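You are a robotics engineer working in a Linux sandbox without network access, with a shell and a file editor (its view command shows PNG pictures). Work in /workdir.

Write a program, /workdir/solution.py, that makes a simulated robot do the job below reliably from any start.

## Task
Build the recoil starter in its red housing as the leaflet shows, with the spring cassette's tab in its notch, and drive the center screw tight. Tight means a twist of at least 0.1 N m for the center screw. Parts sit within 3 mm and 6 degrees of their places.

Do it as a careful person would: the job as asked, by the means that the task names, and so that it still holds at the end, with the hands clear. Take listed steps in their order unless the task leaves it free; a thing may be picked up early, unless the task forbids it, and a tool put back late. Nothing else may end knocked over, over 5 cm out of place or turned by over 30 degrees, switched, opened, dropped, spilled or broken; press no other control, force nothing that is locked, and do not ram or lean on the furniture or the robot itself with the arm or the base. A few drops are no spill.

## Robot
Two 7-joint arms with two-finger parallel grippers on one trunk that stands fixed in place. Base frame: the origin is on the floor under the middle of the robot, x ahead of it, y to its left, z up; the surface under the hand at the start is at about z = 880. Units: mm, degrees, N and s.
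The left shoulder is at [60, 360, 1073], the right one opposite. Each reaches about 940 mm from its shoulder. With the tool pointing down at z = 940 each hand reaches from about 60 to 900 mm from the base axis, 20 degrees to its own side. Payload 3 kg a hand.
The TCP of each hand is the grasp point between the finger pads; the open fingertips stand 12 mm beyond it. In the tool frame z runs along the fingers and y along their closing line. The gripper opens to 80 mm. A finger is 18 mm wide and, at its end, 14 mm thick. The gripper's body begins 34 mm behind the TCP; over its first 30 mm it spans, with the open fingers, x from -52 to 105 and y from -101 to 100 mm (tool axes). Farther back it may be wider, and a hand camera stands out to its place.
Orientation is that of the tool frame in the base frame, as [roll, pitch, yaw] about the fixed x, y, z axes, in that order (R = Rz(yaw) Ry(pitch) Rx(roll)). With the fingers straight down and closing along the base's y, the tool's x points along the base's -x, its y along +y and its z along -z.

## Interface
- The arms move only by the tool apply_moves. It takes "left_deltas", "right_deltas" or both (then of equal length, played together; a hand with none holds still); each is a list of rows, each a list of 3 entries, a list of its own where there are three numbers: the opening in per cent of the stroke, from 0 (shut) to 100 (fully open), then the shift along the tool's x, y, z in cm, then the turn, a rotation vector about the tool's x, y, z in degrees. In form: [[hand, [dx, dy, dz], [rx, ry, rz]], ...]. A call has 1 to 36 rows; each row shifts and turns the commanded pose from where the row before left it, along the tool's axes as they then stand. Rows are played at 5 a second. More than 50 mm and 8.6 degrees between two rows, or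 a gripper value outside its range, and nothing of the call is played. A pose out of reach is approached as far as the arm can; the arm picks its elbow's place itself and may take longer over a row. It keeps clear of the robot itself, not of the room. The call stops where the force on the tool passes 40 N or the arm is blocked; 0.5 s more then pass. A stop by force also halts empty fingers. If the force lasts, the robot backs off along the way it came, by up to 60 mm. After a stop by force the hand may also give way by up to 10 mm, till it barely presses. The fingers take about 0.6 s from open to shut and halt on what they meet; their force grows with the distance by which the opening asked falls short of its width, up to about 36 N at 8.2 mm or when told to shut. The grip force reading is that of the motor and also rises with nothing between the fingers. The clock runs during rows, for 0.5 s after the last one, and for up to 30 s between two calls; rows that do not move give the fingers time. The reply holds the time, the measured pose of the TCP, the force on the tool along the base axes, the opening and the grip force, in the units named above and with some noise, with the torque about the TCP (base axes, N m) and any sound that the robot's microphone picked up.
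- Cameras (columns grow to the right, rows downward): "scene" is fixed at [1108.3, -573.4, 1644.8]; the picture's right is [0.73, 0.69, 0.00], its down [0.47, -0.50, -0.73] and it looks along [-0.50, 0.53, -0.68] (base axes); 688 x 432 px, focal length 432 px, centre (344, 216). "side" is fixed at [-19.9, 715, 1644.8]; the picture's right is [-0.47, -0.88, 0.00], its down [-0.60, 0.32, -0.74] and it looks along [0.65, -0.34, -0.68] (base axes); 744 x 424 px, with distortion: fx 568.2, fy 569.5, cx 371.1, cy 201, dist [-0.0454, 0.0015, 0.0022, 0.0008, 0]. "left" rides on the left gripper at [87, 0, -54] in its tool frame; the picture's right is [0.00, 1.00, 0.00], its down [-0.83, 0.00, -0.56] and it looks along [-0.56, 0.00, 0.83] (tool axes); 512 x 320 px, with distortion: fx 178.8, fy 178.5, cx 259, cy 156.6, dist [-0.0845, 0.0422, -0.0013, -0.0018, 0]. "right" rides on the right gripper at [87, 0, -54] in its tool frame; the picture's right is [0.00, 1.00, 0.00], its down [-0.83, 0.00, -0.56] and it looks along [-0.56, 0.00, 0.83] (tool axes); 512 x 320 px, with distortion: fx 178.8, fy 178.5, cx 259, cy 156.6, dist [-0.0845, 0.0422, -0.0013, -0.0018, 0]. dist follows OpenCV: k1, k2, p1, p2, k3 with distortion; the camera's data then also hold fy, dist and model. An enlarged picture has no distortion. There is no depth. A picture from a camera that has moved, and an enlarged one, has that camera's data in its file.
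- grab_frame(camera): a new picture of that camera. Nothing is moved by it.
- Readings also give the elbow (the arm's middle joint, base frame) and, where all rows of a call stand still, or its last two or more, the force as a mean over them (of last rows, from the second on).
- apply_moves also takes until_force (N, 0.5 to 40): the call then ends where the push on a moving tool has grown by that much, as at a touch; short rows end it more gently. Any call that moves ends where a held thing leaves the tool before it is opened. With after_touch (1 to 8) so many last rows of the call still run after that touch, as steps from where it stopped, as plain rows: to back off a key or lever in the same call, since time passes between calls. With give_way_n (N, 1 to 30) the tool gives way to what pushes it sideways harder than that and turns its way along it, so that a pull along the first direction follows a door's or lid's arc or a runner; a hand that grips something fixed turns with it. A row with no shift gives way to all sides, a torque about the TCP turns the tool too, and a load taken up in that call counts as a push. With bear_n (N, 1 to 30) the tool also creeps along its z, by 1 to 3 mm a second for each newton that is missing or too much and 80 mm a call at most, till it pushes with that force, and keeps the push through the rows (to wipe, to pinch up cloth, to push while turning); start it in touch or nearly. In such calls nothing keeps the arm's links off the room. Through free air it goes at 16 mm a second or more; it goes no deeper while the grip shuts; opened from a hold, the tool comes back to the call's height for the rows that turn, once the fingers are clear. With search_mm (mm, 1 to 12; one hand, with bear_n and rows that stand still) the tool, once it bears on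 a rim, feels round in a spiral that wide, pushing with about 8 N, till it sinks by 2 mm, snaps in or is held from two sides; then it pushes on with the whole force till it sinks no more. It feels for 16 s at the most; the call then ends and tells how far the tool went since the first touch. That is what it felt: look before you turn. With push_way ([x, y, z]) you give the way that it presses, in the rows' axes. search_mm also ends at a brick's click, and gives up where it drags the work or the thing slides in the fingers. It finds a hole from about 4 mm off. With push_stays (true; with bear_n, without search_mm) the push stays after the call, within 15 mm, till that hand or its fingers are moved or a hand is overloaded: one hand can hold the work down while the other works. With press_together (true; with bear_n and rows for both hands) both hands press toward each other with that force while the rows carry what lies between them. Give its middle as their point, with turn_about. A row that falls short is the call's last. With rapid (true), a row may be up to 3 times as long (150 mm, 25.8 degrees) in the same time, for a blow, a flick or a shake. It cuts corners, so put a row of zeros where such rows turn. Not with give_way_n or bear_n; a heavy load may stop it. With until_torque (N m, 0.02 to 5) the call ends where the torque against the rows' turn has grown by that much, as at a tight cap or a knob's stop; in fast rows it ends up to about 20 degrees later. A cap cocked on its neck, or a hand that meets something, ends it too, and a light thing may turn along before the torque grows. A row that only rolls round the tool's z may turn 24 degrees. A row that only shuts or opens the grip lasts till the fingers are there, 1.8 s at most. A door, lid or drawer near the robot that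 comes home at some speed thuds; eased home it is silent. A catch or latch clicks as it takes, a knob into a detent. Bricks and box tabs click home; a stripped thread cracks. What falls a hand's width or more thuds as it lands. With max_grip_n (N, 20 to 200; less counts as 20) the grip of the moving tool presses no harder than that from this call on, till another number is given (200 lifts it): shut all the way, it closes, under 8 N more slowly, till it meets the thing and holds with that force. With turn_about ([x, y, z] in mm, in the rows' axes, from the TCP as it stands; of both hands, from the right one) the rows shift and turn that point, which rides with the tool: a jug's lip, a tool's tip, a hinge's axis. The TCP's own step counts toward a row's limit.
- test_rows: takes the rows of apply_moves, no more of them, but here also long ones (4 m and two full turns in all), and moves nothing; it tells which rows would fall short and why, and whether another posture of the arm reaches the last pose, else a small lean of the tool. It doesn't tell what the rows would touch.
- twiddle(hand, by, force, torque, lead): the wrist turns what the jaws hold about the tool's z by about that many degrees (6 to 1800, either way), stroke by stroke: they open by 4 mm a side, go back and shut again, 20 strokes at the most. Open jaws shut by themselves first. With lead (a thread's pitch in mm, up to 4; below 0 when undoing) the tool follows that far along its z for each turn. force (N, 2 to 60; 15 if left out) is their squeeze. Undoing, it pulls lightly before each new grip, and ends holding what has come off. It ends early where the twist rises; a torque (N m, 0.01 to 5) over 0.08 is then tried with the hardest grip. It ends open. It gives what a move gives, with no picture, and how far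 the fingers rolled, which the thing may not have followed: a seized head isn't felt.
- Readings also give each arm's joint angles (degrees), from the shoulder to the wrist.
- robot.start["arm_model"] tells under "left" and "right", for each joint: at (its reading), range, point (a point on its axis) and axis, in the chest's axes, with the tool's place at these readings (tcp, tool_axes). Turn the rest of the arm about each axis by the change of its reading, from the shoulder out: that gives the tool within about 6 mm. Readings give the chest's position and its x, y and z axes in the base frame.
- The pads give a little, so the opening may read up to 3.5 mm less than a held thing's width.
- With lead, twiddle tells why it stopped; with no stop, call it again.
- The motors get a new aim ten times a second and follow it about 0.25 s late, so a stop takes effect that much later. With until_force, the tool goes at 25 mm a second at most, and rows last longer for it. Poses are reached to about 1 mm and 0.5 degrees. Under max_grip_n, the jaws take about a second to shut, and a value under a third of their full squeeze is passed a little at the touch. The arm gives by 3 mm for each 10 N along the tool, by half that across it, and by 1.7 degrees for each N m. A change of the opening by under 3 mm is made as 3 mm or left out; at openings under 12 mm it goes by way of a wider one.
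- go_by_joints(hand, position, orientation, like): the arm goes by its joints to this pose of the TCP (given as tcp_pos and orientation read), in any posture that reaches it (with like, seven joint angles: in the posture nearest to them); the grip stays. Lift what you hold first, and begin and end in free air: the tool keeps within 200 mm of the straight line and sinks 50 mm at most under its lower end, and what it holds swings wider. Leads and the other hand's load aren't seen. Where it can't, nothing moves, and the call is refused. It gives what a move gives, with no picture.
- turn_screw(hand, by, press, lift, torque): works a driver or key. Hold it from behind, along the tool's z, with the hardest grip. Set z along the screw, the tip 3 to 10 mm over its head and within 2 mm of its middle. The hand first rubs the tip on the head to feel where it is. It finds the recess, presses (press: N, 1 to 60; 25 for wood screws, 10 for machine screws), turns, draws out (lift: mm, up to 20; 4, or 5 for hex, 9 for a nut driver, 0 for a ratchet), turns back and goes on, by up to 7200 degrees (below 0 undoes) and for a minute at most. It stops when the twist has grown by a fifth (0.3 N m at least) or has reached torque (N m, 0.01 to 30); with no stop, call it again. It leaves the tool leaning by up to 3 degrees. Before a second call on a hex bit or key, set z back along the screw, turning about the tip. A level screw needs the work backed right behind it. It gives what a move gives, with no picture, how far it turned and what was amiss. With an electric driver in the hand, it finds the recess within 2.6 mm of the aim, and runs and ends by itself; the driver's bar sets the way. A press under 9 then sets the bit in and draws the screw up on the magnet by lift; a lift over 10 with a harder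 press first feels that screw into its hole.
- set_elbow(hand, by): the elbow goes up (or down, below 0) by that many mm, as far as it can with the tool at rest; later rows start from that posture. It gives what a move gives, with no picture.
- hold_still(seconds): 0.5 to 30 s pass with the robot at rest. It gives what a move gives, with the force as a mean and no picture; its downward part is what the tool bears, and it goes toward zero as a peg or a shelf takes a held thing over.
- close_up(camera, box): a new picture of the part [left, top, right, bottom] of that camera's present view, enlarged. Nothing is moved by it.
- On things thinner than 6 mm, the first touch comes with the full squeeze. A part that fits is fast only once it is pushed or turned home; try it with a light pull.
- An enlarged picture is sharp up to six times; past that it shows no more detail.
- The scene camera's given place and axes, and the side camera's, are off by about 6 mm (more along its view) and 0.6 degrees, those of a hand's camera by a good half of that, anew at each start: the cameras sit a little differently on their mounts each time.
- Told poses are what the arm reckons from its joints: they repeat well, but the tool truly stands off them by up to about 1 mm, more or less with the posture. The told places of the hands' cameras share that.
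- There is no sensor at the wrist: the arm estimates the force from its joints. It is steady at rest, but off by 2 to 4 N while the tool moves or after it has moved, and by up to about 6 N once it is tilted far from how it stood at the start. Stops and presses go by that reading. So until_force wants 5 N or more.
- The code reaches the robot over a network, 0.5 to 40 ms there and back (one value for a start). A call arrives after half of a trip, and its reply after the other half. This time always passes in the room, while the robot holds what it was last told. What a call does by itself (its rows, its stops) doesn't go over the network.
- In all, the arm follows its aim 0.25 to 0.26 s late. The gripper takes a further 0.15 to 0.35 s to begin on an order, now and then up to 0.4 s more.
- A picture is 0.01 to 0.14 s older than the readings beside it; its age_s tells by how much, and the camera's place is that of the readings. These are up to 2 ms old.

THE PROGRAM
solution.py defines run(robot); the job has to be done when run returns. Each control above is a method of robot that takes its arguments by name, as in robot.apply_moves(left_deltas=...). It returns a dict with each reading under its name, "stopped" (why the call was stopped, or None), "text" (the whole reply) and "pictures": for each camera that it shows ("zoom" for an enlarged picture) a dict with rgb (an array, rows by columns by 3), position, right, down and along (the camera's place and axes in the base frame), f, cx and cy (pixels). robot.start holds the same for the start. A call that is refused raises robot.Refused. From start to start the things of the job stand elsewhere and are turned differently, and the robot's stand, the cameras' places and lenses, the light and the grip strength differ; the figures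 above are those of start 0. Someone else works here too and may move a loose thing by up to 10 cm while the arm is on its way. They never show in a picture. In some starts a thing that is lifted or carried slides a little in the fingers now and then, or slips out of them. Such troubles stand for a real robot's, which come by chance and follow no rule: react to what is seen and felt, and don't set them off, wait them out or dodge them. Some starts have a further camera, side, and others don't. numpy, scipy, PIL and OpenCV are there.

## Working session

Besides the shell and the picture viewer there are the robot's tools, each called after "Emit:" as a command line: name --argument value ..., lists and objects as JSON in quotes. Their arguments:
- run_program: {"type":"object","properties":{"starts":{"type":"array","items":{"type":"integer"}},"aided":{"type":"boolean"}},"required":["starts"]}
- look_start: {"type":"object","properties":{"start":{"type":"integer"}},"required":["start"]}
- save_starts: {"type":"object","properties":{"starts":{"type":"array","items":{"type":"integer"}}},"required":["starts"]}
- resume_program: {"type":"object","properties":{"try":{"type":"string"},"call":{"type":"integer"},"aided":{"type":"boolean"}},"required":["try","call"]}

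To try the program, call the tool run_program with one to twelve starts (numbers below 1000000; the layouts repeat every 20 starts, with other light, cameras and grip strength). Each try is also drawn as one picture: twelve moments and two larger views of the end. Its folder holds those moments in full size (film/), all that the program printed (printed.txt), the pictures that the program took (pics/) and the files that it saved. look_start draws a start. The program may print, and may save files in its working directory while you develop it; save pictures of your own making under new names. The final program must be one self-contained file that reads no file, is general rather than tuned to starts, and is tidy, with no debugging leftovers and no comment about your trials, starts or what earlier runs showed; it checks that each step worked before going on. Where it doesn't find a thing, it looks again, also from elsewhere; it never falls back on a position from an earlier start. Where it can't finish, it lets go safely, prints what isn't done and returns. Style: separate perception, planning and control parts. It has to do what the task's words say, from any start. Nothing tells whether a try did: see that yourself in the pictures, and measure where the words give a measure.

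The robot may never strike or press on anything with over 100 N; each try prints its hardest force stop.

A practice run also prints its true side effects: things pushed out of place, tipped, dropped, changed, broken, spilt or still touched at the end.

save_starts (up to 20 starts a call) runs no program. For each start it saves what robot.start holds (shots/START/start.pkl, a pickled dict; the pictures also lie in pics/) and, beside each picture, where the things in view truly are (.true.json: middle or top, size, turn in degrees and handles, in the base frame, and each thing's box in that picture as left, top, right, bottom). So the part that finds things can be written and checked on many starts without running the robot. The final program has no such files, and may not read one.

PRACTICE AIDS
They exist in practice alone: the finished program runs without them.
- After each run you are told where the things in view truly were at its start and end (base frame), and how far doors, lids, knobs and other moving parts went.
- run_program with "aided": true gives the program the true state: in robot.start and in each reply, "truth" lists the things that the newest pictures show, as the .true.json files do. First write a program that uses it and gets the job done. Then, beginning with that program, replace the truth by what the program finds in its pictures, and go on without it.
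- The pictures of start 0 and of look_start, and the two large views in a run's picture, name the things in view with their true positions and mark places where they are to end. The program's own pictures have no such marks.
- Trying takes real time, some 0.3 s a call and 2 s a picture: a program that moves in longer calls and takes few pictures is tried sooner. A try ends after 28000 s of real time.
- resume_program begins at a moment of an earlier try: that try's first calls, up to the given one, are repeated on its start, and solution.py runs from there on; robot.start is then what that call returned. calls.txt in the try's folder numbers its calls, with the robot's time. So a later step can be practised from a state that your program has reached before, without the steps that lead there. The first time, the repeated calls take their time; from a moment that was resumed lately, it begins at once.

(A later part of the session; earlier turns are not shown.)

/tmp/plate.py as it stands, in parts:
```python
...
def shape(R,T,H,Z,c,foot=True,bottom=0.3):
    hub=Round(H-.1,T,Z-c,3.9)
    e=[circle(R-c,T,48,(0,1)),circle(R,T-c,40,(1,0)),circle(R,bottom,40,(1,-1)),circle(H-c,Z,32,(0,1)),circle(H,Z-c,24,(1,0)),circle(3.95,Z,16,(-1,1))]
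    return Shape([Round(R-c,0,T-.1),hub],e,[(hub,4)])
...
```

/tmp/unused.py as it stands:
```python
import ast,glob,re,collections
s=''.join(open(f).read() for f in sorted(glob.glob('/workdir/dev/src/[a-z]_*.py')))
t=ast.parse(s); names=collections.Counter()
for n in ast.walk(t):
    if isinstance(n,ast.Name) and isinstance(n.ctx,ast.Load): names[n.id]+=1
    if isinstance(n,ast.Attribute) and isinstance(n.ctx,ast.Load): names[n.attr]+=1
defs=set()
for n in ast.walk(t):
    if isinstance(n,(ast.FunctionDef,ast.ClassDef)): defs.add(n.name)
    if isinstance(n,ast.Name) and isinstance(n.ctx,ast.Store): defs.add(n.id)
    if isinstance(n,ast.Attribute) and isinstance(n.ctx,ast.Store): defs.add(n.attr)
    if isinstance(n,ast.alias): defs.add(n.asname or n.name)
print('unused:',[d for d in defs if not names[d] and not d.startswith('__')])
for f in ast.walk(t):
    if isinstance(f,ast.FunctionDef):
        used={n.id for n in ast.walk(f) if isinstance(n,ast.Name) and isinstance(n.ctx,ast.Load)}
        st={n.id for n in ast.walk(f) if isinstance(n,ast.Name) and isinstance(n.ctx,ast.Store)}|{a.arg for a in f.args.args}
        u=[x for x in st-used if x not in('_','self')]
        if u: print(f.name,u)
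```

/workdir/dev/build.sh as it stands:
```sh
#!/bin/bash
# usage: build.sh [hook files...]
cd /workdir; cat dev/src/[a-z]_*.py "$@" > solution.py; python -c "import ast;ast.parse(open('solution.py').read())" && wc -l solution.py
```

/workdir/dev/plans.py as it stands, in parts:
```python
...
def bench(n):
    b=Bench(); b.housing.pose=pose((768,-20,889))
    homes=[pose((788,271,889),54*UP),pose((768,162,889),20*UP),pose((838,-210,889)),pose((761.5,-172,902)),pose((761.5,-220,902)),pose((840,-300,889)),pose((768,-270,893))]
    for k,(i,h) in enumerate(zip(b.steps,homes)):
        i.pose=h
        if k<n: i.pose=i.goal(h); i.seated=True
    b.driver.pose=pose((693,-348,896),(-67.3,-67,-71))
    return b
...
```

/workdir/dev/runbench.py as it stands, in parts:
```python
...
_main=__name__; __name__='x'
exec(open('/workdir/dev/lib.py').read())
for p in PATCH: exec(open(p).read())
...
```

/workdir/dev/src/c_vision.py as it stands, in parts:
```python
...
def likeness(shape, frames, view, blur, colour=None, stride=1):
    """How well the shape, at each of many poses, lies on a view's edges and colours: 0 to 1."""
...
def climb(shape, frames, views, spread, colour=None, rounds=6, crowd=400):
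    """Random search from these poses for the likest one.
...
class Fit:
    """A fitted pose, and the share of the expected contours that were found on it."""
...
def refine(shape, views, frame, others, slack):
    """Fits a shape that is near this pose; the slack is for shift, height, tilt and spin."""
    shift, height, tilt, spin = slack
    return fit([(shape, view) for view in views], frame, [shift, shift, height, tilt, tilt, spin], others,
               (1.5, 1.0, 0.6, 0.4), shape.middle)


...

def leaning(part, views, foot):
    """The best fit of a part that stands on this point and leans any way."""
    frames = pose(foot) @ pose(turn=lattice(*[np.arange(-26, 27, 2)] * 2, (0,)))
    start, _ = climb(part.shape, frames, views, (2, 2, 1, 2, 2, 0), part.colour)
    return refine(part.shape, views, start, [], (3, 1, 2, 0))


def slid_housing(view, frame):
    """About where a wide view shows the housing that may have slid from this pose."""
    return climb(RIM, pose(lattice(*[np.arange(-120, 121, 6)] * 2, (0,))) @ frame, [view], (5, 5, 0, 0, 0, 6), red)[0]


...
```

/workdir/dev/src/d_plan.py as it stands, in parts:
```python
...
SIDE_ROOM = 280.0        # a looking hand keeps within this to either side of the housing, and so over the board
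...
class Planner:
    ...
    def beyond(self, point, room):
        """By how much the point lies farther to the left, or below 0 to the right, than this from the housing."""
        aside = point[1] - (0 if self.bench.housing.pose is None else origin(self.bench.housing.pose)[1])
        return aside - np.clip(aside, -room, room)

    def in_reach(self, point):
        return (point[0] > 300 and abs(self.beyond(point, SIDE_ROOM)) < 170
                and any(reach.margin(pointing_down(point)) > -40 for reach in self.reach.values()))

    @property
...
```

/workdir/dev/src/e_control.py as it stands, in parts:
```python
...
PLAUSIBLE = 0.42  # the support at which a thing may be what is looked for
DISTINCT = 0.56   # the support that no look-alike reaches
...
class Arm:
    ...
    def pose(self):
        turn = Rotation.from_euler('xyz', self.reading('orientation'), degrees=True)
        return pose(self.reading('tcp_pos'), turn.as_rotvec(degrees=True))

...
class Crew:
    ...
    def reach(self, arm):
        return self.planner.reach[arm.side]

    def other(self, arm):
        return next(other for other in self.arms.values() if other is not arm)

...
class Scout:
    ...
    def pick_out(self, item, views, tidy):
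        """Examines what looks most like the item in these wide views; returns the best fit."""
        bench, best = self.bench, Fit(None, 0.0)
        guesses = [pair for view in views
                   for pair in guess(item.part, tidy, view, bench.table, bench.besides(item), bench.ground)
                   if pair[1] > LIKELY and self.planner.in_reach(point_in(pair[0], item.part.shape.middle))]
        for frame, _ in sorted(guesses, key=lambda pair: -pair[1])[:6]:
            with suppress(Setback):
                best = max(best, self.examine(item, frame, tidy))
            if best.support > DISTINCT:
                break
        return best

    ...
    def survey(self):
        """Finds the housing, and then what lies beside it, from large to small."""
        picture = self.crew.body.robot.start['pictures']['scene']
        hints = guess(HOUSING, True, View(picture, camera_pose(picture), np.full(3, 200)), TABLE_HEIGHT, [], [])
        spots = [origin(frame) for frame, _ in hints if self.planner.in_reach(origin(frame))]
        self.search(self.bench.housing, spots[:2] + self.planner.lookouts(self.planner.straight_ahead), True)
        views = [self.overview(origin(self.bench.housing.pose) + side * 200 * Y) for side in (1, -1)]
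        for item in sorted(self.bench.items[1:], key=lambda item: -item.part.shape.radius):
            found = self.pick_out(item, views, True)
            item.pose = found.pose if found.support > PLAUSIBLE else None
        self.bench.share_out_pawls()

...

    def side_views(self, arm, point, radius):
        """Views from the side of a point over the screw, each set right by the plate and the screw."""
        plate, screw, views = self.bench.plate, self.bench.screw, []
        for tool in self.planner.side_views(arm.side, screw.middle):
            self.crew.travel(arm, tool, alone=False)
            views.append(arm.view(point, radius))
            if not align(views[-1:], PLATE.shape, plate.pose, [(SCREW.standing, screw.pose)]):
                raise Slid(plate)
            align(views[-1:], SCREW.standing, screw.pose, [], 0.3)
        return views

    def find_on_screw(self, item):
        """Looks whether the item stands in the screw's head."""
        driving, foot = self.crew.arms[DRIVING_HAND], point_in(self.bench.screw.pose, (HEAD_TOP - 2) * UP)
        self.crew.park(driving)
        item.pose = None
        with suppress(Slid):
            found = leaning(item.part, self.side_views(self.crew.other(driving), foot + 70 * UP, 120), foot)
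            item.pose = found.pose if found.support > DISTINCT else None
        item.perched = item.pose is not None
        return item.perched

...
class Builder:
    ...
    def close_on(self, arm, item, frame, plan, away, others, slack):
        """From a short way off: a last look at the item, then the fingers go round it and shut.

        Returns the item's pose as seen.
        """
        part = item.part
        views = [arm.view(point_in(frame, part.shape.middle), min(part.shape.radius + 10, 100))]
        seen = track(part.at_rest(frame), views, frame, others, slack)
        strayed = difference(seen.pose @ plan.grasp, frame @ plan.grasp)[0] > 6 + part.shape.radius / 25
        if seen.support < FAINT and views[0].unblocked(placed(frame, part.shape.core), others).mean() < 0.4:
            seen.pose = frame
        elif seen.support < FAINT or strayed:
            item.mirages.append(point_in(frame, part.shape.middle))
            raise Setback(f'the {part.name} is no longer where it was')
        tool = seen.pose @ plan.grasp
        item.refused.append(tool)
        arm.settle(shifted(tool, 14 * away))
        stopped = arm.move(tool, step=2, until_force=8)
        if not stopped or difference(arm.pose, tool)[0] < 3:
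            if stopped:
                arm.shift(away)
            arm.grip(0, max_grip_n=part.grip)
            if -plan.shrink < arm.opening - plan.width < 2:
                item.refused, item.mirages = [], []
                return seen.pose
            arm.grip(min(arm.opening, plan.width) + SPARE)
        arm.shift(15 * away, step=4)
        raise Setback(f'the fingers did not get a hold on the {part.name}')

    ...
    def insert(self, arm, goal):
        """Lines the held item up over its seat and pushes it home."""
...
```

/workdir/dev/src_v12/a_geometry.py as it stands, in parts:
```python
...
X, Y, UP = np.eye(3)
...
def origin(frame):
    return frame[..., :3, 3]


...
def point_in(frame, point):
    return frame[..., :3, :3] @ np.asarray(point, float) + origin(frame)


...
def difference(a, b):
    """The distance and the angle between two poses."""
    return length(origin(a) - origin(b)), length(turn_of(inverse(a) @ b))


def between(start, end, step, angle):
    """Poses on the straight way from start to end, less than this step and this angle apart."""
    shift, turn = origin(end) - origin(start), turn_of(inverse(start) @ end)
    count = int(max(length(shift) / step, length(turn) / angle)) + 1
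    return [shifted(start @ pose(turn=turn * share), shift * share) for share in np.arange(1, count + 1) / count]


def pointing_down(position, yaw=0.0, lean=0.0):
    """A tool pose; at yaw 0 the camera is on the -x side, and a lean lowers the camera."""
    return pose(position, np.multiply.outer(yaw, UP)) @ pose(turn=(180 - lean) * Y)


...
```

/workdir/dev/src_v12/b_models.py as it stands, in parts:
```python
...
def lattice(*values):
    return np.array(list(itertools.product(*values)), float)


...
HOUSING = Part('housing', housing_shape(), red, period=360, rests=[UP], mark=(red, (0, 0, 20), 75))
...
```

```bash
cd /workdir; cat > /tmp/ed.py <<'EOF'
import sys; sys.path.insert(0,'/workdir/dev'); from edit import *
sub('d', """    def in_reach(self, point):
        return (point[0] > 300 and abs(self.beyond(point, SIDE_ROOM)) < 170
                and any(reach.margin(pointing_down(point)) > -40 for reach in self.reach.values()))
""", '''    def in_reach(self, part, frame):
        """Whether a hand, leaning outward if it must, may get to the part in this pose."""
        point = point_in(frame, part.shape.middle)
        margin = max(reach.margin(pointing_down(point)) for reach in self.reach.values())
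        return point[0] > 300 and abs(self.beyond(point, SIDE_ROOM)) < 170 and margin + part.shape.radius / 2 > -35
''')
sub('e', "self.planner.in_reach(point_in(pair[0], item.part.shape.middle))]", "self.planner.in_reach(item.part, pair[0])]")
sub('e', "if self.planner.in_reach(origin(frame))]", "if self.planner.in_reach(HOUSING, frame)]")
sub('e', '''    def side_views(self, arm, point, radius):
        """Views from the side of a point over the screw, each set right by the plate and the screw."""
        plate, screw, views = self.bench.plate, self.bench.screw, []
        for tool in self.planner.side_views(arm.side, screw.middle):
''', '''    def side_views(self, arm, point, radius, rise=0):
        """Views from the side of a point over the screw, each set right by the plate and the screw."""
        plate, screw, views = self.bench.plate, self.bench.screw, []
        for tool in self.planner.side_views(arm.side, screw.middle + rise * UP):
''')
sub('e', """            found = leaning(item.part, self.side_views(self.crew.other(driving), foot + 70 * UP, 120), foot)
            item.pose = found.pose if found.support > DISTINCT else None
""", """            found = leaning(item.part, self.side_views(self.crew.other(driving), foot + 130 * UP, 130, 160), foot)
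            item.pose = found.pose if found.support > PLAUSIBLE else None
""")
between('c', "def leaning(part, views, foot):", "def slid_housing", '''def leaning(part, views, foot):
    """The best fit of a part that stands on this point and leans any way; half of its support is the likeness."""
    frames = pose(foot) @ pose(turn=lattice(*[np.arange(-26, 27, 2)] * 2, (0,)))
    start, score = climb(part.shape, frames, views, (2, 2, 1, 2, 2, 0), part.colour)
    found = refine(part.shape, views, start, [], (3, 1, 2, 0))
    return Fit(found.pose, (found.support + score) / 2)


''')
EOF
python /tmp/ed.py; grep -n "in_reach" dev/src/* dev/*.py | grep -v clean_v11; dev/build.sh dev/hooks.py dev/perch.py
```

```text
dev/src/d_plan.py:403:    def in_reach(self, part, frame):
dev/src/e_control.py:347:                   if pair[1] > LIKELY and self.planner.in_reach(item.part, pair[0])]
dev/src/e_control.py:392:        spots = [origin(frame) for frame, _ in hints if self.planner.in_reach(HOUSING, frame)]
2586 solution.py
```

Emit:
run_program --starts '[2,9,11,12,13,14]' --aided true

```text
start 2: the program ran to its end; ended at 1359 s after 834 calls; force stops 0; side effects: none; picture: runs/066_start2/film.png
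truly, at the start (base frame, mm): spring cassette middle [785.0, 268.0, 894.0], turned -35.0 degrees; rope reel middle [768.0, 162.0, 902.0], turned -70.0 degrees; starter pawl middle [772.0, -172.0, 902.0], turned -90.0 degrees; starter pawl middle [772.0, -220.0, 902.0], turned -90.0 degrees; friction collar middle [838.0, -210.0, 894.0], turned -90.0 degrees; friction plate middle [840.0, -300.0, 894.0], turned -90.0 degrees; cross screwdriver middle [694.0, -248.0, 904.0], turned -90.0 degrees; maple block middle [770.0, -590.0, 915.0], turned 100.0 degrees; starter housing middle [777.0, -1.0, 915.0], turned -90.0 degrees
truly, at the end (base frame, mm): spring cassette middle [764.0, -20.0, 899.0], turned -90.0 degrees; rope reel middle [768.0, -20.0, 917.0], turned -90.0 degrees; starter pawl middle [766.0, -1.0, 927.0], turned 91.0 degrees; starter pawl middle [770.0, -39.0, 927.0], turned -91.0 degrees; friction collar middle [768.0, -20.0, 932.0], turned -120.0 degrees; friction plate middle [768.0, -20.0, 943.0], turned -93.0 degrees; cross screwdriver middle [693.0, -245.0, 902.0], turned -87.0 degrees; starter leaflet middle [719.0, 631.0, 1013.0], turned -70.0 degrees; maple block middle [770.0, -590.0, 915.0], turned 100.0 degrees; starter job board middle [768.0, -20.0, 903.0], turned -90.0 degrees; starter housing middle [777.0, -1.0, 915.0], turned -91.0 degrees
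truly, parts that move: measuring drawer slides from 0 (shut) to 352 (open) mm: 0 at the start, 0 to 0 on the way, 0 at the end; spanners drawer slides from 0 (shut) to 352 (open) mm: 0 at the start, 0 to 0 on the way, 0 at the end; tire inflator pressure dial turns from 0 (shut) to 120 (open) degrees: 0 at the start, 0 to 0 on the way, 0 at the end; tire inflator start button slides from 0 (shut) to 4 (open) mm: -0 at the start, -0 to -0 on the way, -0 at the end; locks drawer slides from 0 (shut) to 352 (open) mm: 0 at the start, 0 to 0 on the way, 0 at the end; bronze bushing slides from 0 (shut) to 17 (open) mm: 0 at the start, 0 to 0 on the way, 0 at the end
[455 787s] Trying again: the fingers did not get a hold on the screwdriver.
[477 817s] Trying again: the fingers did not get a hold on the screwdriver.
[751 1234s] Trying again: the fingers did not get a hold on the screwdriver.
[833 1356s] The starter is built and its screw is tight.

start 9: the program ran to its end; ended at 1208 s after 749 calls; force stops 0; side effects: none; picture: runs/066_start9/film.png
truly, at the start (base frame, mm): spring cassette middle [785.0, 268.0, 894.0], turned -35.0 degrees; rope reel middle [768.0, 162.0, 902.0], turned -70.0 degrees; starter pawl middle [772.0, -172.0, 902.0], turned -90.0 degrees; starter pawl middle [772.0, -220.0, 902.0], turned -90.0 degrees; friction collar middle [838.0, -210.0, 894.0], turned -90.0 degrees; friction plate middle [840.0, -300.0, 894.0], turned -90.0 degrees; cross screwdriver middle [694.0, -248.0, 904.0], turned -90.0 degrees; starter housing middle [777.0, -1.0, 915.0], turned -90.0 degrees; starter job board middle [768.0, -20.0, 903.0], turned -90.0 degrees
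truly, at the end (base frame, mm): spring cassette middle [764.0, -21.0, 899.0], turned -90.0 degrees; rope reel middle [769.0, -20.0, 917.0], turned -90.0 degrees; starter pawl middle [767.0, -1.0, 927.0], turned 91.0 degrees; starter pawl middle [771.0, -39.0, 927.0], turned -91.0 degrees; friction collar middle [769.0, -20.0, 932.0], turned -120.0 degrees; friction plate middle [769.0, -20.0, 943.0], turned -88.0 degrees; cross screwdriver middle [696.0, -247.0, 902.0], turned -86.0 degrees; starter leaflet middle [636.0, 615.0, 1013.0], turned -55.0 degrees; maple block middle [770.0, -590.0, 915.0], turned 100.0 degrees; starter job board middle [768.0, -20.0, 903.0], turned -90.0 degrees; starter housing middle [777.0, -1.0, 915.0], turned -90.0 degrees
truly, parts that move: measuring drawer slides from 0 (shut) to 352 (open) mm: 0 at the start, 0 to 0 on the way, 0 at the end; spanners drawer slides from 0 (shut) to 352 (open) mm: 0 at the start, 0 to 0 on the way, 0 at the end; tire inflator pressure dial turns from 0 (shut) to 120 (open) degrees: 0 at the start, 0 to 0 on the way, 0 at the end; tire inflator start button slides from 0 (shut) to 4 (open) mm: -0 at the start, -0 to -0 on the way, -0 at the end; locks drawer slides from 0 (shut) to 352 (open) mm: 0 at the start, 0 to 0 on the way, 0 at the end; bronze bushing slides from 0 (shut) to 17 (open) mm: 0 at the start, 0 to 0 on the way, 0 at the end
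[748 1204s] The starter is built and its screw is tight.

start 11: the program ran to its end; ended at 1257 s after 740 calls; force stops 0; side effects: none; picture: runs/066_start11/film.png
truly, at the start (base frame, mm): spring cassette middle [785.0, 268.0, 894.0], turned -35.0 degrees; rope reel middle [768.0, 162.0, 902.0], turned -70.0 degrees; starter pawl middle [772.0, -172.0, 902.0], turned -90.0 degrees; starter pawl middle [772.0, -220.0, 902.0], turned -90.0 degrees; friction collar middle [838.0, -210.0, 894.0], turned -90.0 degrees; friction plate middle [840.0, -300.0, 894.0], turned -90.0 degrees; center screw middle [768.0, -270.0, 902.0], turned -90.0 degrees; cross screwdriver middle [694.0, -248.0, 904.0], turned -90.0 degrees; maple block middle [770.0, -590.0, 915.0], turned 100.0 degrees; starter housing middle [777.0, -1.0, 915.0], turned -90.0 degrees; starter job board middle [768.0, -20.0, 903.0], turned -90.0 degrees
truly, at the end (base frame, mm): spring cassette middle [764.0, -20.0, 899.0], turned -90.0 degrees; rope reel middle [769.0, -20.0, 917.0], turned -90.0 degrees; starter pawl middle [767.0, -1.0, 927.0], turned 90.0 degrees; starter pawl middle [771.0, -38.0, 927.0], turned -90.0 degrees; friction collar middle [768.0, -20.0, 932.0], turned -120.0 degrees; friction plate middle [768.0, -20.0, 943.0], turned -91.0 degrees; center screw middle [768.0, -20.0, 943.0], turned -152.0 degrees; cross screwdriver middle [688.0, -239.0, 901.0], turned -94.0 degrees; starter leaflet middle [707.0, 621.0, 1013.0], turned -73.0 degrees; maple block middle [770.0, -590.0, 915.0], turned 100.0 degrees; starter job board middle [768.0, -20.0, 903.0], turned -90.0 degrees; starter housing middle [777.0, -1.0, 915.0], turned -90.0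 degrees
truly, parts that move: measuring drawer slides from 0 (shut) to 352 (open) mm: 0 at the start, 0 to 0 on the way, 0 at the end; tire inflator pressure dial turns from 0 (shut) to 120 (open) degrees: 0 at the start, 0 to 0 on the way, 0 at the end; tire inflator start button slides from 0 (shut) to 4 (open) mm: -0 at the start, -0 to -0 on the way, -0 at the end; locks drawer slides from 0 (shut) to 352 (open) mm: 0 at the start, 0 to 0 on the way, 0 at the end
[739 1253s] The starter is built and its screw is tight.

start 12: the program ran to its end; ended at 1402 s after 847 calls; force stops 0; side effects: none; picture: runs/066_start12/film.png
truly, at the start (base frame, mm): spring cassette middle [785.0, 268.0, 894.0], turned -35.0 degrees; rope reel middle [768.0, 162.0, 902.0], turned -70.0 degrees; starter pawl middle [772.0, -172.0, 902.0], turned -90.0 degrees; starter pawl middle [772.0, -220.0, 902.0], turned -90.0 degrees; friction collar middle [838.0, -210.0, 894.0], turned -90.0 degrees; friction plate middle [840.0, -300.0, 894.0], turned -90.0 degrees; cross screwdriver middle [694.0, -248.0, 904.0], turned -90.0 degrees; starter housing middle [777.0, -1.0, 915.0], turned -90.0 degrees; starter job board middle [768.0, -20.0, 903.0], turned -90.0 degrees; maple block middle [770.0, -590.0, 915.0], turned 100.0 degrees
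truly, at the end (base frame, mm): spring cassette middle [763.0, -20.0, 899.0], turned -91.0 degrees; rope reel middle [768.0, -21.0, 917.0], turned -91.0 degrees; starter pawl middle [767.0, -1.0, 927.0], turned 89.0 degrees; starter pawl middle [770.0, -39.0, 927.0], turned -90.0 degrees; friction collar middle [768.0, -21.0, 932.0], turned -1.0 degrees; friction plate middle [769.0, -21.0, 943.0], turned -84.0 degrees; cross screwdriver middle [695.0, -251.0, 902.0], turned -89.0 degrees; starter leaflet middle [698.0, 594.0, 1013.0], turned -66.0 degrees; maple block middle [770.0, -590.0, 915.0], turned 100.0 degrees; starter job board middle [769.0, -20.0, 903.0], turned -90.0 degrees; starter housing middle [778.0, -1.0, 915.0], turned -90.0 degrees
truly, parts that move: measuring drawer slides from 0 (shut) to 352 (open) mm: 0 at the start, 0 to 0 on the way, 0 at the end; spanners drawer slides from 0 (shut) to 352 (open) mm: 0 at the start, 0 to 0 on the way, 0 at the end; tire inflator pressure dial turns from 0 (shut) to 120 (open) degrees: 0 at the start, 0 to 0 on the way, 0 at the end; tire inflator start button slides from 0 (shut) to 4 (open) mm: -0 at the start, -0 to -0 on the way, -0 at the end; locks drawer slides from 0 (shut) to 352 (open) mm: 0 at the start, 0 to 0 on the way, 0 at the end; bronze bushing slides from 0 (shut) to 17 (open) mm: 0 at the start, 0 to 0 on the way, 0 at the end
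[519 888s] Trying again: the screwdriver is no longer where it was.
[669 1131s] Trying again: the fingers did not get a hold on the screwdriver.
[691 1160s] Trying again: the fingers did not get a hold on the screwdriver.
[708 1187s] Trying again: the fingers did not get a hold on the screwdriver.
[846 1398s] The starter is built and its screw is tight.

start 13: the program ran to its end; ended at 1349 s after 835 calls; force stops 0; side effects: none; picture: runs/066_start13/film.png
truly, at the start (base frame, mm): spring cassette middle [785.0, 268.0, 894.0], turned -35.0 degrees; rope reel middle [768.0, 162.0, 902.0], turned -70.0 degrees; starter pawl middle [772.0, -172.0, 902.0], turned -90.0 degrees; starter pawl middle [772.0, -220.0, 902.0], turned -90.0 degrees; friction collar middle [838.0, -210.0, 894.0], turned -90.0 degrees; friction plate middle [840.0, -300.0, 894.0], turned -90.0 degrees; center screw middle [768.0, -270.0, 902.0], turned -90.0 degrees; cross screwdriver middle [694.0, -248.0, 904.0], turned -90.0 degrees; starter housing middle [777.0, -1.0, 915.0], turned -90.0 degrees; starter job board middle [768.0, -20.0, 903.0], turned -90.0 degrees; tire inflator pressure dial middle [922.0, 5.0, 940.0], turned to 0.0 degrees (shut 0.0, open 120.0)
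truly, at the end (base frame, mm): spring cassette middle [765.0, -20.0, 899.0], turned -90.0 degrees; rope reel middle [769.0, -20.0, 917.0], turned -90.0 degrees; starter pawl middle [766.0, -1.0, 927.0], turned 90.0 degrees; starter pawl middle [771.0, -38.0, 927.0], turned -87.0 degrees; friction collar middle [769.0, -20.0, 932.0], turned -120.0 degrees; friction plate middle [769.0, -20.0, 943.0], turned -91.0 degrees; center screw middle [769.0, -20.0, 943.0], turned -144.0 degrees; cross screwdriver middle [699.0, -248.0, 900.0], turned -88.0 degrees; starter leaflet middle [688.0, 592.0, 1013.0], turned -67.0 degrees; maple block middle [770.0, -590.0, 915.0], turned 100.0 degrees; starter job board middle [769.0, -20.0, 903.0], turned -90.0 degrees; starter housing middle [778.0, -1.0, 915.0], turned -90.0 degrees
truly, parts that move: tire inflator pressure dial turns from 0 (shut) to 120 (open) degrees: 0 at the start, 0 to 0 on the way, 0 at the end; measuring drawer slides from 0 (shut) to 352 (open) mm: 0 at the start, 0 to 0 on the way, 0 at the end; tire inflator start button slides from 0 (shut) to 4 (open) mm: -0 at the start, -0 to -0 on the way, -0 at the end; locks drawer slides from 0 (shut) to 352 (open) mm: 0 at the start, 0 to 0 on the way, 0 at the end; arbor press lever turns from 0 (shut) to 110 (open) degrees: -0 at the start, -0 to -0 on the way, -0 at the end
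[238 334s] Trying again: the pawl slipped out of the fingers.
[706 1154s] Trying again: the screwdriver slipped out of the fingers.
[834 1345s] The starter is built and its screw is tight.

start 14: the program ran to its end; ended at 2500 s after 1338 calls; force stops 0; side effects: none; picture: runs/066_start14/film.png
truly, at the start (base frame, mm): spring cassette middle [785.0, 268.0, 894.0], turned -35.0 degrees; rope reel middle [768.0, 162.0, 902.0], turned -70.0 degrees; starter pawl middle [772.0, -172.0, 902.0], turned -90.0 degrees; starter pawl middle [772.0, -220.0, 902.0], turned -90.0 degrees; friction collar middle [838.0, -210.0, 894.0], turned -90.0 degrees; friction plate middle [840.0, -300.0, 894.0], turned -90.0 degrees; cross screwdriver middle [694.0, -248.0, 904.0], turned -90.0 degrees; starter leaflet middle [680.0, 594.0, 1013.0], turned -77.0 degrees; starter housing middle [777.0, -1.0, 915.0], turned -90.0 degrees; starter job board middle [768.0, -20.0, 903.0], turned -90.0 degrees
truly, at the end (base frame, mm): spring cassette middle [764.0, -20.0, 899.0], turned -90.0 degrees; rope reel middle [768.0, -20.0, 917.0], turned -90.0 degrees; starter pawl middle [766.0, -2.0, 927.0], turned 91.0 degrees; starter pawl middle [771.0, -39.0, 927.0], turned -89.0 degrees; friction collar middle [768.0, -20.0, 932.0], turned -30.0 degrees; friction plate middle [768.0, -21.0, 943.0], turned -76.0 degrees; starter leaflet middle [680.0, 594.0, 1013.0], turned -77.0 degrees; maple block middle [770.0, -590.0, 915.0], turned 100.0 degrees; starter job board middle [768.0, -20.0, 903.0], turned -90.0 degrees; starter housing middle [777.0, -1.0, 915.0], turned -90.0 degrees
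truly, parts that move: measuring drawer slides from 0 (shut) to 352 (open) mm: 0 at the start, 0 to 0 on the way, 0 at the end; spanners drawer slides from 0 (shut) to 352 (open) mm: 0 at the start, 0 to 0 on the way, 0 at the end; tire inflator pressure dial turns from 0 (shut) to 120 (open) degrees: 0 at the start, 0 to 0 on the way, 0 at the end; tire inflator start button slides from 0 (shut) to 4 (open) mm: -0 at the start, -0 to -0 on the way, -0 at the end; locks drawer slides from 0 (shut) to 352 (open) mm: 0 at the start, 0 to 0 on the way, 0 at the end; bronze bushing slides from 0 (shut) to 17 (open) mm: 0 at the start, 0 to 0 on the way, 0 at the end; arbor press lever turns from 0 (shut) to 110 (open) degrees: -0 at the start, -0 to -0 on the way, -0 at the end
[603 1033s] Trying again: the screwdriver slipped out of the fingers.
[643 1099s] Trying again: the fingers did not get a hold on the screwdriver.
[678 1171s] Trying again: the fingers did not get a hold on the screwdriver.
[704 1220s] Trying again: the fingers did not get a hold on the screwdriver.
[747 1305s] Trying again: the fingers did not get a hold on the screwdriver.
[776 1363s] Trying again: the fingers did not get a hold on the screwdriver.
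[810 1422s] Trying again: the fingers did not get a hold on the screwdriver.
[854 1516s] Trying again: the fingers did not get a hold on the screwdriver.
[885 1575s] Trying again: the fingers did not get a hold on the screwdriver.
[908 1620s] Trying again: the fingers did not get a hold on the screwdriver.
[975 1757s] Trying again: the fingers did not get a hold on the screwdriver.
[998 1802s] Trying again: the fingers did not get a hold on the screwdriver.
[1028 1856s] Trying again: the fingers did not get a hold on the screwdriver.
[1075 1960s] Trying again: the right hand met something.
[1089 1983s] Trying again: the screwdriver cannot be taken as it lies.
[1117 2053s] Trying again: the fingers did not get a hold on the screwdriver.
[1142 2109s] Trying again: the fingers did not get a hold on the screwdriver.
[1191 2210s] Trying again: the screwdriver slipped out of the fingers.
[1224 2267s] Trying again: the fingers did not get a hold on the screwdriver.
[1254 2318s] Trying again: the fingers did not get a hold on the screwdriver.
[1284 2374s] Trying again: the fingers did not get a hold on the screwdriver.
[1335 2490s] Stopped: too much went wrong, and now the fingers did not get a hold on the screwdriver. Not done: drive the screw tight, put the screwdriver back.
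```

```bash
cd /workdir; sed -n '/^HOUSING = /,$p' dev/src/b_models.py; grep -n -A16 "^def plate_shape" dev/src/b_models.py; for s in 2 9 11 12 13 14; do echo "== $s"; grep -E "DROPPED|LEANING|PRINT|STROKE|force on the tool (passed|was)" runs/066_start$s/events.txt | awk '/screwdriver/{p=1} p' | grep -v "on purpose" | cut -c1-130 | head -14; done
```

```text
HOUSING = Part('housing', housing_shape(), red, period=360, rests=[UP], mark=(red, (0, 0, 20), 75))
CASSETTE = Part('spring cassette', cassette_shape(), polished_steel, period=360, rests=[UP, -UP], entry=47,
                jaws=[Jaw((0, 0, 8), None, 56), Jaw((0, 0, 1.5), None, 56, cost=4)],
                mark=(bright_steel, (0, 0, 8), 25), rolls=True)
REEL = Part('rope reel', reel_shape(), black, period=180, rests=[UP], entry=37,
            jaws=[Jaw((0, 0, 20.5), None, 57.8)])
COLLAR = Part('friction collar', collar_shape(), ivory, period=0, rests=[UP, X], entry=14,
              jaws=[Jaw((0, 0, 8), None, 22.9), Jaw((10, 0, 4.8), UP, 9.6)],
              mark=(bright_ivory, (0, 0, 4.7), 12))
PAWL = Part('pawl', pawl_shape(with_pin=True), yellow, period=360, rests=[UP, Y, -Y, -UP], entry=8,
            jaws=[Jaw((10.2, -2.1, 7), heading(-10), 30, lean=30), Jaw((14, 0, 4.5), UP, 9.1),
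                  Jaw((0, 0, -4.5), None, 7), Jaw((14, 0, 8), Y, 8.6, cost=8)],
            standing=pawl_shape(with_pin=False), mark=(deep_yellow, (9, 0, 4), 10))
PLATE = Part('friction plate', plate_shape(), yellow, period=0, rests=[UP, -UP], entry=4,
             jaws=[Jaw((0, 0, 9), None, 25.8), Jaw((0, 0, 1), None, 53.8, cost=4)],
             mark=(deep_yellow, (0, 0, 5), 27))
SCREW = Part('center screw', screw_shape(with_shank=True), silver, period=0, rests=[UP, X + 0.17 * UP, -UP], entry=8,
             jaws=[Jaw((0, 0, 16), None, 10.8), Jaw((0, 0, 4), None, 6)],
             standing=screw_shape(with_shank=False), mark=(cool_grey, (0, 0, 15), 6))
DRIVER = Part('screwdriver', driver_shape(), handle_colours, period=0, rests=[X + 0.05 * UP],
              jaws=[Jaw((0, 0, 168), None, 32.5)],
              mark=(green, (0, 0, 113), 12))

DRIVING_JAW = Jaw((0, 0, 168), None, 32.5, lean=50)

FLANGE_TOP = 28.3  # of the seated reel, over the board
PLATE_TOP = 10.9
HEAD_UNDERSIDE, HEAD_TOP = 13.7, 17.8  # from the screw's tip
PITCH = 1.0
124:def plate_shape():
125-    hub = Round(12.9, 2.5, 10.4, 3.9)
126-    edges = [circle(26.4, 2.5, 48, (0, 1)), circle(27, 1.9, 40, (1, 0)), circle(27, 0.3, 40, (1, -1)),
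127-             circle(12.4, 11, 32, (0, 1)), circle(13, 10.4, 24, (1, 0)), circle(3.95, 11, 16, (-1, 1))]
128-    return Shape([Round(26.8, 0, 2), hub], edges, [(hub, 4)])
129-
130-
131-def screw_shape(with_shank):
132-    """The origin is at the tip."""
133-    head, shank = Round(5.38, 13.7, 17.3), Round(2.9, 0, 13.7)
134-    edges = [circle(4.39, 17.8, 24), circle(5.38, 13.7, 24, (1, -1))]
135-    if with_shank:
136-        return Shape([head, shank], edges + [circle(2.5, 0.1, 14, (1, -1))], [(head, 4), (shank, 10)])
137-    return Shape([head], edges, [(head, 4)])
138-
139-
140-def driver_shape():
== 2
[396 691s] DROPPED screwdriver [([789.0, -33.0, 1049.0], 171.0, 84)]
[413 719s] LEANING 0.74 [ 791.5  -30.5 1050.8] 15.0 [([789.0, -33.0, 1049.0], 171.0, 84)]
[455 787s] PRINT Trying again: the fingers did not get a hold on the screwdriver.
[477 817s] PRINT Trying again: the fingers did not get a hold on the screwdriver.
[578 958s] DROPPED screwdriver [([787.0, -2.0, 1048.0], -115.0, 88)]
[595 985s] LEANING 0.73 [ 786.7   -2.5 1048.3] 15.0 [([787.0, -2.0, 1048.0], -115.0, 88)]
[693 1144s] DROPPED screwdriver [([784.0, 0.0, 1049.0], -107.0, 86)]
[711 1173s] LEANING 0.68 [ 782.1   -0.6 1047.4] 14.0 [([784.0, 0.0, 1049.0], -107.0, 86)]
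[751 1234s] PRINT Trying again: the fingers did not get a hold on the screwdriver.
[813 1325s] STROKE True -0.07 [768.3 -20.1 964.9]
[833 1356s] PRINT The starter is built and its screw is tight.
== 9
[415 690s] DROPPED screwdriver [([741.0, -33.0, 1047.0], 17.0, 101)]
[432 718s] LEANING 0.72 [ 742.3  -31.2 1049.2] 16.0 [([740.0, -34.0, 1047.0], 20.0, 102)]
[533 881s] DROPPED screwdriver [([794.0, -28.0, 1048.0], 178.0, 75)]
[550 909s] LEANING 0.72 [ 796.9  -25.5 1048.5] 17.0 [([794.0, -28.0, 1048.0], 178.0, 75)]
[631 1024s] DROPPED screwdriver [([786.0, -4.0, 1049.0], -117.0, 81)]
[648 1051s] LEANING 0.75 [ 783.9    0.5 1049.8] 15.0 [([786.0, -4.0, 1049.0], -117.0, 81)]
[725 1170s] STROKE True -0.26 [768.3 -19.7 965.1]
[748 1204s] PRINT The starter is built and its screw is tight.
== 11
[401 692s] DROPPED screwdriver [([775.0, 2.0, 1049.0], -116.0, 74)]
[418 721s] LEANING 0.68 [ 778.6    2.8 1050.8] 14.0 [([775.0, 2.0, 1049.0], -116.0, 74)]
[490 827s] DROPPED screwdriver [([780.0, -2.0, 1049.0], -128.0, 73)]
[507 855s] LEANING 0.71 [ 783.4   -0.2 1049.2] 14.0 [([780.0, -2.0, 1049.0], -128.0, 73)]
[578 960s] DROPPED screwdriver [([752.0, 103.0, 917.0], -113.0, 101)]
[595 990s] LEANING 0.27 [ 774.2  -18.6 1050.5] 7.0 [([752.0, 103.0, 917.0], -113.0, 101)]
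[674 1138s] STROKE True -0.06 [768.4 -19.1 965.3]
[739 1253s] PRINT The starter is built and its screw is tight.
== 12
[411 707s] DROPPED screwdriver [([745.0, -39.0, 1047.0], 27.0, 101)]
[428 738s] LEANING 0.80 [ 742.7  -40.3 1048.9] 18.0 [([744.0, -41.0, 1046.0], 31.0, 103)]
[496 845s] DROPPED screwdriver [([757.0, -41.0, 1049.0], 37.0, 85)]
[513 874s] LEANING 0.79 [ 750.2  -40.2 1048.7] 15.0 [([756.0, -43.0, 1048.0], 39.0, 86)]
[519 888s] PRINT Trying again: the screwdriver is no longer where it was.
[533 909s] LEANING 0.81 [ 753.8  -43.9 1047.8] 15.0 [([756.0, -43.0, 1048.0], 39.0, 86)]
[603 1020s] DROPPED screwdriver [([759.0, 51.0, 1022.0], -85.0, 129)]
[620 1047s] LEANING 0.27 [ 798.1  -49.3 1044.5] 26.0 [([757.0, 91.0, 919.0], -64.0, 80)]
[669 1131s] PRINT Trying again: the fingers did not get a hold on the screwdriver.
[691 1160s] PRINT Trying again: the fingers did not get a hold on the screwdriver.
[708 1187s] PRINT Trying again: the fingers did not get a hold on the screwdriver.
[785 1313s] STROKE True -0.14 [770.3 -20.8 964.3]
[846 1398s] PRINT The starter is built and its screw is tight.
== 13
[498 813s] DROPPED screwdriver [([755.0, -45.0, 1048.0], 59.0, 101)]
[515 841s] LEANING 0.76 [ 756.4  -42.7 1048. ] 14.0 [([755.0, -45.0, 1048.0], 59.0, 101)]
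[581 946s] DROPPED screwdriver [([759.0, -39.0, 1049.0], 53.0, 74)]
[598 974s] LEANING 0.70 [ 756.1  -41.7 1051.3] 14.0 [([759.0, -39.0, 1049.0], 53.0, 74)]
[664 1079s] DROPPED screwdriver [([741.0, -123.0, 927.0], 86.0, 31)]
[681 1108s] LEANING 0.28 [ 798.9  -45.3 1045.5] 26.0 [([741.0, -123.0, 927.0], 86.0, 31)]
[706 1154s] PRINT Trying again: the screwdriver slipped out of the fingers.
[770 1253s] STROKE True -0.22 [770.2 -19.  965.1]
[834 1345s] PRINT The starter is built and its screw is tight.
== 14
[398 694s] DROPPED screwdriver [([771.0, 1.0, 1049.0], -101.0, 73)]
[415 722s] LEANING 0.71 [ 772.6    4.2 1047.4] 15.0 [([771.0, 1.0, 1049.0], -101.0, 73)]
[474 817s] DROPPED screwdriver [([745.0, -37.0, 1048.0], 29.0, 101)]
[491 844s] LEANING 0.75 [ 744.9  -29.8 1050.5] 15.0 [([745.0, -37.0, 1048.0], 29.0, 101)]
[572 980s] DROPPED screwdriver [([798.0, -8.0, 1047.0], -165.0, 102)]
[589 1008s] LEANING 0.73 [ 797.4  -12.7 1049.2] 17.0 [([798.0, -8.0, 1047.0], -165.0, 102)]
[603 1033s] PRINT Trying again: the screwdriver slipped out of the fingers.
[643 1099s] PRINT Trying again: the fingers did not get a hold on the screwdriver.
[678 1171s] PRINT Trying again: the fingers did not get a hold on the screwdriver.
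[704 1220s] PRINT Trying again: the fingers did not get a hold on the screwdriver.
[747 1305s] PRINT Trying again: the fingers did not get a hold on the screwdriver.
[776 1363s] PRINT Trying again: the fingers did not get a hold on the screwdriver.
[810 1422s] PRINT Trying again: the fingers did not get a hold on the screwdriver.
[854 1516s] PRINT Trying again: the fingers did not get a hold on the screwdriver.
```

```bash
cd /workdir; awk '/^\[589 /{p=1} p' runs/066_start14/events.txt | cut -c1-230 | grep -v -E "align|rim follow|settled" | head -48; echo; awk '/^\[413 /{p=1} p' runs/066_start2/events.txt | cut -c1-230 | grep -v -E "align|rim follow" | head -36
```

```text
[589 1008s]   #127 refine screwdriver leaning sup 0.85 [769.5, -22.6, 950.4, -5.5, 15.7, 0.3] d [ 0.7 -1.2  1.  -0.7 -0.1  0.2] 0.0s
[589 1008s] LEANING 0.73 [ 797.4  -12.7 1049.2] 17.0 [([798.0, -8.0, 1047.0], -165.0, 102)]
[589 1008s] HOMING screwdriver ('right', 32.5, [-5.4, -1.5, 171.2, -15.7, 119.2, 9.1], 'cost', 20.7, 'goal', [694.3, -348.7, 896.0, -73.2, 56.4, 59.1], 'twist', np.float64(-69.0)) 0.2s
[595 1021s]   #128 track screwdriver close_on sup 0.79 [768.2, -19.4, 952.6, -5.2, 15.1, 0.2] d [-1.4  3.2  2.2  0.3 -0.6 -0. ] 0.1s
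[600 1028s]     grip 32.9 29.1
[601 1030s] TAKEN screwdriver right [ 35.  32. -12.  81.  -7.  24.  17.] tilt 87.0
[602 1031s]    ! apply_moves ['stopped in row 6 (right hand): the held thing left the tool; the commanded pose is now the measured one']
[603 1033s] PRINT Trying again: the screwdriver slipped out of the fingers.
[612 1040s]   guess screwdriver 142 [([1020.0, -141.0, 879.0], 51, 0.56), ([790.0, -58.0, 989.0], 114, 0.51), ([1031.0, -96.0, 877.0], 50, 0.4)] 1.4s
[619 1053s]   #130 identify screwdriver examine sup 0.52 [801.2, -31.6, 966.9, -121.5, -52.3, -80.4] d [ 11.1  26.6 -21.8   3.3   1.6  -6. ] 1.7s
[624 1062s]   guess screwdriver 145 [] 0.0s
[626 1065s]   guess screwdriver 146 [([827.0, -40.0, 941.0], 112, 0.49)] 0.4s
[633 1076s]   #131 identify screwdriver examine sup 0.63 [815.1, -49.1, 940.2, -107.7, -55.1, -84.2] d [-12.2  -9.5  -0.8  82.9 113.7 -46.5] 1.7s
[633 1076s] HOMING screwdriver None 0.2s
[633 1076s] REMOVAL screwdriver ('left', np.float64(15.0), [24.7, -5.9, 142.5, -31.4, -51.7, 6.3], 'cost', 82.9, 'goal', [533.9, -102.5, 888.5, -71.3, -64.4, -75.0], 'twist', np.float64(-78.0)) 3.3s
[636 1089s]   #132 track screwdriver close_on sup 0.83 [815.6, -53.8, 943.9, -109.2, -56.2, -82.4] d [ 0.5 -4.6  3.7 -1.5  1.2  0.3] 0.1s
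[641 1096s]     grip 0.0 23.2
[643 1099s] PRINT Trying again: the fingers did not get a hold on the screwdriver.
[662 1137s]   #134 identify screwdriver examine sup 0.61 [807.7, -47.2, 945.5, -113.6, -51.3, -85.7] d [-7.4  1.9  5.3 -1.6  1.2 -5.6] 1.6s
[662 1137s] HOMING screwdriver None 0.2s
[662 1137s] REMOVAL screwdriver ('right', np.float64(9.0), [8.8, -0.8, 23.1, -19.7, -61.5, 9.5], 'cost', 107.3, 'goal', [564.7, 101.0, 888.5, 58.9, -72.0, 62.0], 'twist', np.float64(-17.0)) 3.4s
[668 1159s]   #135 track screwdriver close_on sup 0.83 [814.7, -50.3, 942.1, -111.7, -51.9, -85.2] d [ 7.  -3.1 -3.3  1.  -0.2  1.6] 0.1s
[676 1168s]     grip 0.0 22.3
[678 1171s] PRINT Trying again: the fingers did not get a hold on the screwdriver.
[692 1194s]   #137 identify screwdriver examine sup 0.68 [811.1, -44.7, 938.6, -111.6, -48.8, -89.3] d [ 3.4  2.5 -6.9  2.4 -2.2 -1.4] 1.6s
[692 1194s] HOMING screwdriver None 0.2s
[692 1194s] REMOVAL screwdriver ('right', np.float64(12.0), [11.4, 0.9, 22.7, 72.9, -44.4, -120.6], 'cost', 75.8, 'goal', [521.6, -100.4, 888.5, -76.2, -60.9, -80.1], 'twist', np.float64(-5.0)) 2.8s
[698 1211s]   #138 track screwdriver close_on sup 0.82 [811.7, -48.0, 938.9, -112.4, -49.1, -88.7] d [ 0.6 -3.3  0.3 -0.6  0.5 -0.1] 0.1s
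[702 1217s]     grip 0.0 22.8
[704 1220s] PRINT Trying again: the fingers did not get a hold on the screwdriver.
[718 1241s]   #140 identify screwdriver examine sup 0.51 [806.7, -34.9, 945.1, -120.6, -43.6, -89.8] d [-4.4  9.8  6.5 -2.7  2.8 -7.4] 1.7s
[718 1241s] NUDGE screwdriver ('left', 0, [9.4, -3.3, -0.1, 42.1, -73.1, -76.9], 'cost', 80.2, 'goal', [770.7, 27.5, 945.1, -120.6, -43.6, -89.8], 'twist', np.float64(-38.0)) 9.1s
[730 1274s]   guess screwdriver 167 [([803.0, -36.0, 949.0], 107, 0.61), ([1081.0, 221.0, 873.0], 54, 0.6), ([1026.0, 183.0, 878.0], 87, 0.32)] 1.1s
[734 1278s]   #141 identify screwdriver examine sup 0.56 [807.9, -38.8, 941.1, -117.8, -44.5, -90.6] d [ 5.3 -3.3 -8.3  8.4  4.9 -1.3] 1.7s
[734 1278s] HOMING screwdriver None 0.2s
[734 1278s] REMOVAL screwdriver ('left', np.float64(21.0), [22.2, -7.7, 145.9, -38.7, -52.9, 3.5], 'cost', 78.7, 'goal', [511.4, -97.6, 888.5, -80.3, -57.7, -84.4], 'twist', np.float64(-88.0)) 3.3s
[737 1292s]   #142 track screwdriver close_on sup 0.75 [812.9, -39.3, 947.6, -119.3, -46.2, -87.4] d [ 5.  -0.5  6.5 -1.4  2.1  1.2] 0.1s
[745 1302s]     grip 0.0 22.5
[747 1305s] PRINT Trying again: the fingers did not get a hold on the screwdriver.
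[764 1333s]   #144 identify screwdriver examine sup 0.53 [807.3, -37.7, 942.9, -120.1, -43.0, -90.7] d [-0.6  1.1  1.8 -0.6  0.8 -1.9] 1.6s
[764 1333s] HOMING screwdriver None 0.2s
[764 1333s] REMOVAL screwdriver ('right', np.float64(6.0), [13.3, 2.6, 26.9, -28.9, -56.7, 29.3], 'cost', 96.6, 'goal', [508.2, -96.4, 888.5, -81.6, -56.6, -85.8], 'twist', np.float64(-184.0)) 3.1s
[770 1354s]   #145 track screwdriver close_on sup 0.78 [810.2, -43.3, 937.6, -115.4, -42.5, -93.5] d [ 2.9 -5.5 -5.3  2.8 -2.9  1.2] 0.1s
[774 1360s]     grip 0.0 22.5
[776 1363s] PRINT Trying again: the fingers did not get a hold on the screwdriver.
[790 1386s]   #147 identify screwdriver examine sup 0.52 [807.8, -41.6, 947.1, -115.6, -50.6, -85.5] d [ 0.5 -3.9  4.2 -0.8  0.9  7.8] 1.7s
[792 1389s]   guess screwdriver 182 [([1023.0, -205.0, 861.0], 56, 0.67), ([810.0, -39.0, 945.0], 108, 0.6), ([1046.0, 216.0, 893.0], 53, 0.52)] 2.3s
[796 1394s]   #148 identify screwdriver examine sup 0.69 [812.5, -46.1, 938.8, -108.9, -51.7, -87.4] d [  3.   -7.1  -5.7 -67.3 -80.6  32.2] 1.7s

[413 719s]   #88 refine screwdriver leaning sup 0.80 [767.1, -19.3, 951.2, 6.3, 13.7, 0.1] d [-0.5  0.5  0.1 -0.3  0.1  0.1] 0.0s
[413 719s] LEANING 0.74 [ 791.5  -30.5 1050.8] 15.0 [([789.0, -33.0, 1049.0], 171.0, 84)]
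[413 719s] HOMING screwdriver ('right', 32.5, [-4.9, 2.8, 171.2, 31.3, 116.8, -18.1], 'cost', 22.1, 'goal', [692.5, -348.3, 895.3, -50.3, 88.1, 92.2], 'twist', np.float64(-69.0)) 1.1s
[419 733s]   #89 track screwdriver close_on sup 0.93 [772.6, -22.9, 947.6, 5.9, 13.1, 0.2] d [ 5.6 -3.7 -3.6 -0.4 -0.7  0. ] 0.1s
[424 738s]     settled [0.1 0.  0.6] [-0.   0.1  0.3]
[427 743s]     grip 29.2 28.6
[428 745s] TAKEN screwdriver right [ 28.  39.   3.  64. -48.  62.  77.] tilt 87.0
[436 759s]     settled [-0.5  0.  -0.2] [-0.   0.1  0.1]
[437 762s]    ! apply_moves ["stopped in row 10 (right hand): the force on the tool changed by as much as was asked; the commanded pose now lies on the row's li"]
[444 770s]   #90 identify screwdriver examine sup 0.71 [690.6, -347.2, 898.5, -67.8, -67.2, -70.8] d [ -2.8   0.9   4.4   1.  149.8   7. ] 1.6s
[447 777s]   #91 track screwdriver close_on sup 0.86 [692.1, -346.7, 895.5, -68.7, -68.7, -69.7] d [ 1.5  0.5 -3.  -1.6 -0.   0.5] 0.1s
[453 784s]     settled [-0.8  0.  -0.4] [-0.  0.  0.]
[454 786s]    ! apply_moves ["stopped in row 7 (right hand): the force on the tool changed by as much as was asked; the commanded pose now lies on the row's lin"]
[455 787s] PRINT Trying again: the fingers did not get a hold on the screwdriver.
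[466 800s]   #93 identify screwdriver examine sup 0.71 [691.2, -347.3, 897.2, -67.4, -67.0, -70.9] d [ 0.6 -0.1 -1.3  0.4 -0.   0.1] 1.7s
[469 807s]   #94 track screwdriver close_on sup 0.87 [692.1, -347.1, 895.6, -68.8, -68.8, -69.6] d [ 0.9  0.3 -1.7 -2.2  0.   0.4] 0.1s
[475 813s]     settled [-0.6 -0.4 -0.6] [-0.  -0.2  0.1]
[476 815s]    ! apply_moves ["stopped in row 7 (right hand): the force on the tool changed by as much as was asked; the commanded pose now lies on the row's lin"]
[477 817s] PRINT Trying again: the fingers did not get a hold on the screwdriver.
[488 829s]   #96 identify screwdriver examine sup 0.73 [691.7, -347.0, 896.8, -67.3, -67.0, -70.8] d [ 0.5  0.4 -0.5  0.  -0.   0.2] 1.7s
[488 829s] REMOVAL screwdriver ('right', 32.5, [4.0, -0.0, 168.0, -127.3, 0.0, 127.3], 'cost', 1.3, 'goal', [439.7, 0.4, 888.4, 124.0, -0.2, 130.3], 'twist', np.float64(34.0)) 7.7s
[491 844s]   #97 track screwdriver close_on sup 0.88 [691.6, -342.3, 892.8, -67.4, -67.2, -70.6] d [-0.1  4.7 -3.9 -0.2 -0.   0.1] 0.1s
[493 846s]     settled [ 0.1 -0.2  0. ] [ 0.2  0.1 -0.1]
[496 851s]     grip 29.2 28.8
[497 852s] TAKEN screwdriver right [-14.  33.  33. 102. -19.  51. -62.] tilt 87.0
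[506 866s]     settled [ 0.2  0.4 -0. ] [-0.  -0.  -0.1]
[514 876s]   #98 identify screwdriver examine sup 0.66 [435.5, -0.3, 887.6, -123.8, -0.2, -130.4] d [-4.5 -0.6  3.1  0.  -0.1  0.5] 1.7s
[517 882s]   #99 track screwdriver close_on sup 0.97 [434.0, -0.7, 885.9, -126.3, -0.0, -128.2] d [-1.5 -0.4 -1.7 -0.   2.1 -0.2] 0.1s
[523 888s]     settled [-0.2  0.   0.1] [ 0.2 -0.   0. ]
[526 893s]     grip 29.6 28.4
[527 894s] TAKEN screwdriver right [ 13.  57.  26.  58.  -0. 101.  34.] tilt 89.0
[527 894s] FETCHED ('right', 32.5, [6.9, -0.0, 169.9, -163.1, 0.0, 76.1], 'cost', 17.2, 'goal', [768.0, -20.8, 952.1, -0.0, -0.0, -91.4], 'twist', np.float64(-69.0))
[533 907s]   #104 track screwdriver measure_bit sup 0.74 [769.0, -23.1, 967.2, 0.4, -0.8, -91.6] d [ 0.2 -2.   0.9 -0.4 -0.8 -0. ] 0.2s
[539 913s]     settled [-1.4  0.4  0.5] [ 0.2  0.4 -0.2]
[543 916s]   #109 track screwdriver measure_bit sup 0.73 [766.7, -19.8, 956.9, 0.5, 0.1, -91.6] d [ 0.   0.6 -0.7  0.2 -0.7 -0. ] 0.1s
[549 922s]     settled [ 0.3 -0.1 -0.6] [ 0.1 -0.1 -0.2]
```

```bash
cd /workdir; cat > /tmp/ed.py <<'EOF'
import sys; sys.path.insert(0,'/workdir/dev'); from edit import *
sub('e', "        if not stopped or difference(arm.pose, tool)[0] < 3:\n", "        if not stopped or difference(arm.pose, tool)[0] < max(3, part.shape.radius / 15):\n")
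EOF
python /tmp/ed.py; awk 'length>120' dev/src/*; python /tmp/unused.py; cp -r dev/src dev/src_v13; dev/build.sh dev/hooks.py
```

```text
unused: ['_']
red ['lightness', 'yellowness']
green ['lightness']
yellow ['lightness']
grey ['lightness']
mirroring ['lightness']
steel ['lightness']
inset ['xy']
2559 solution.py
```

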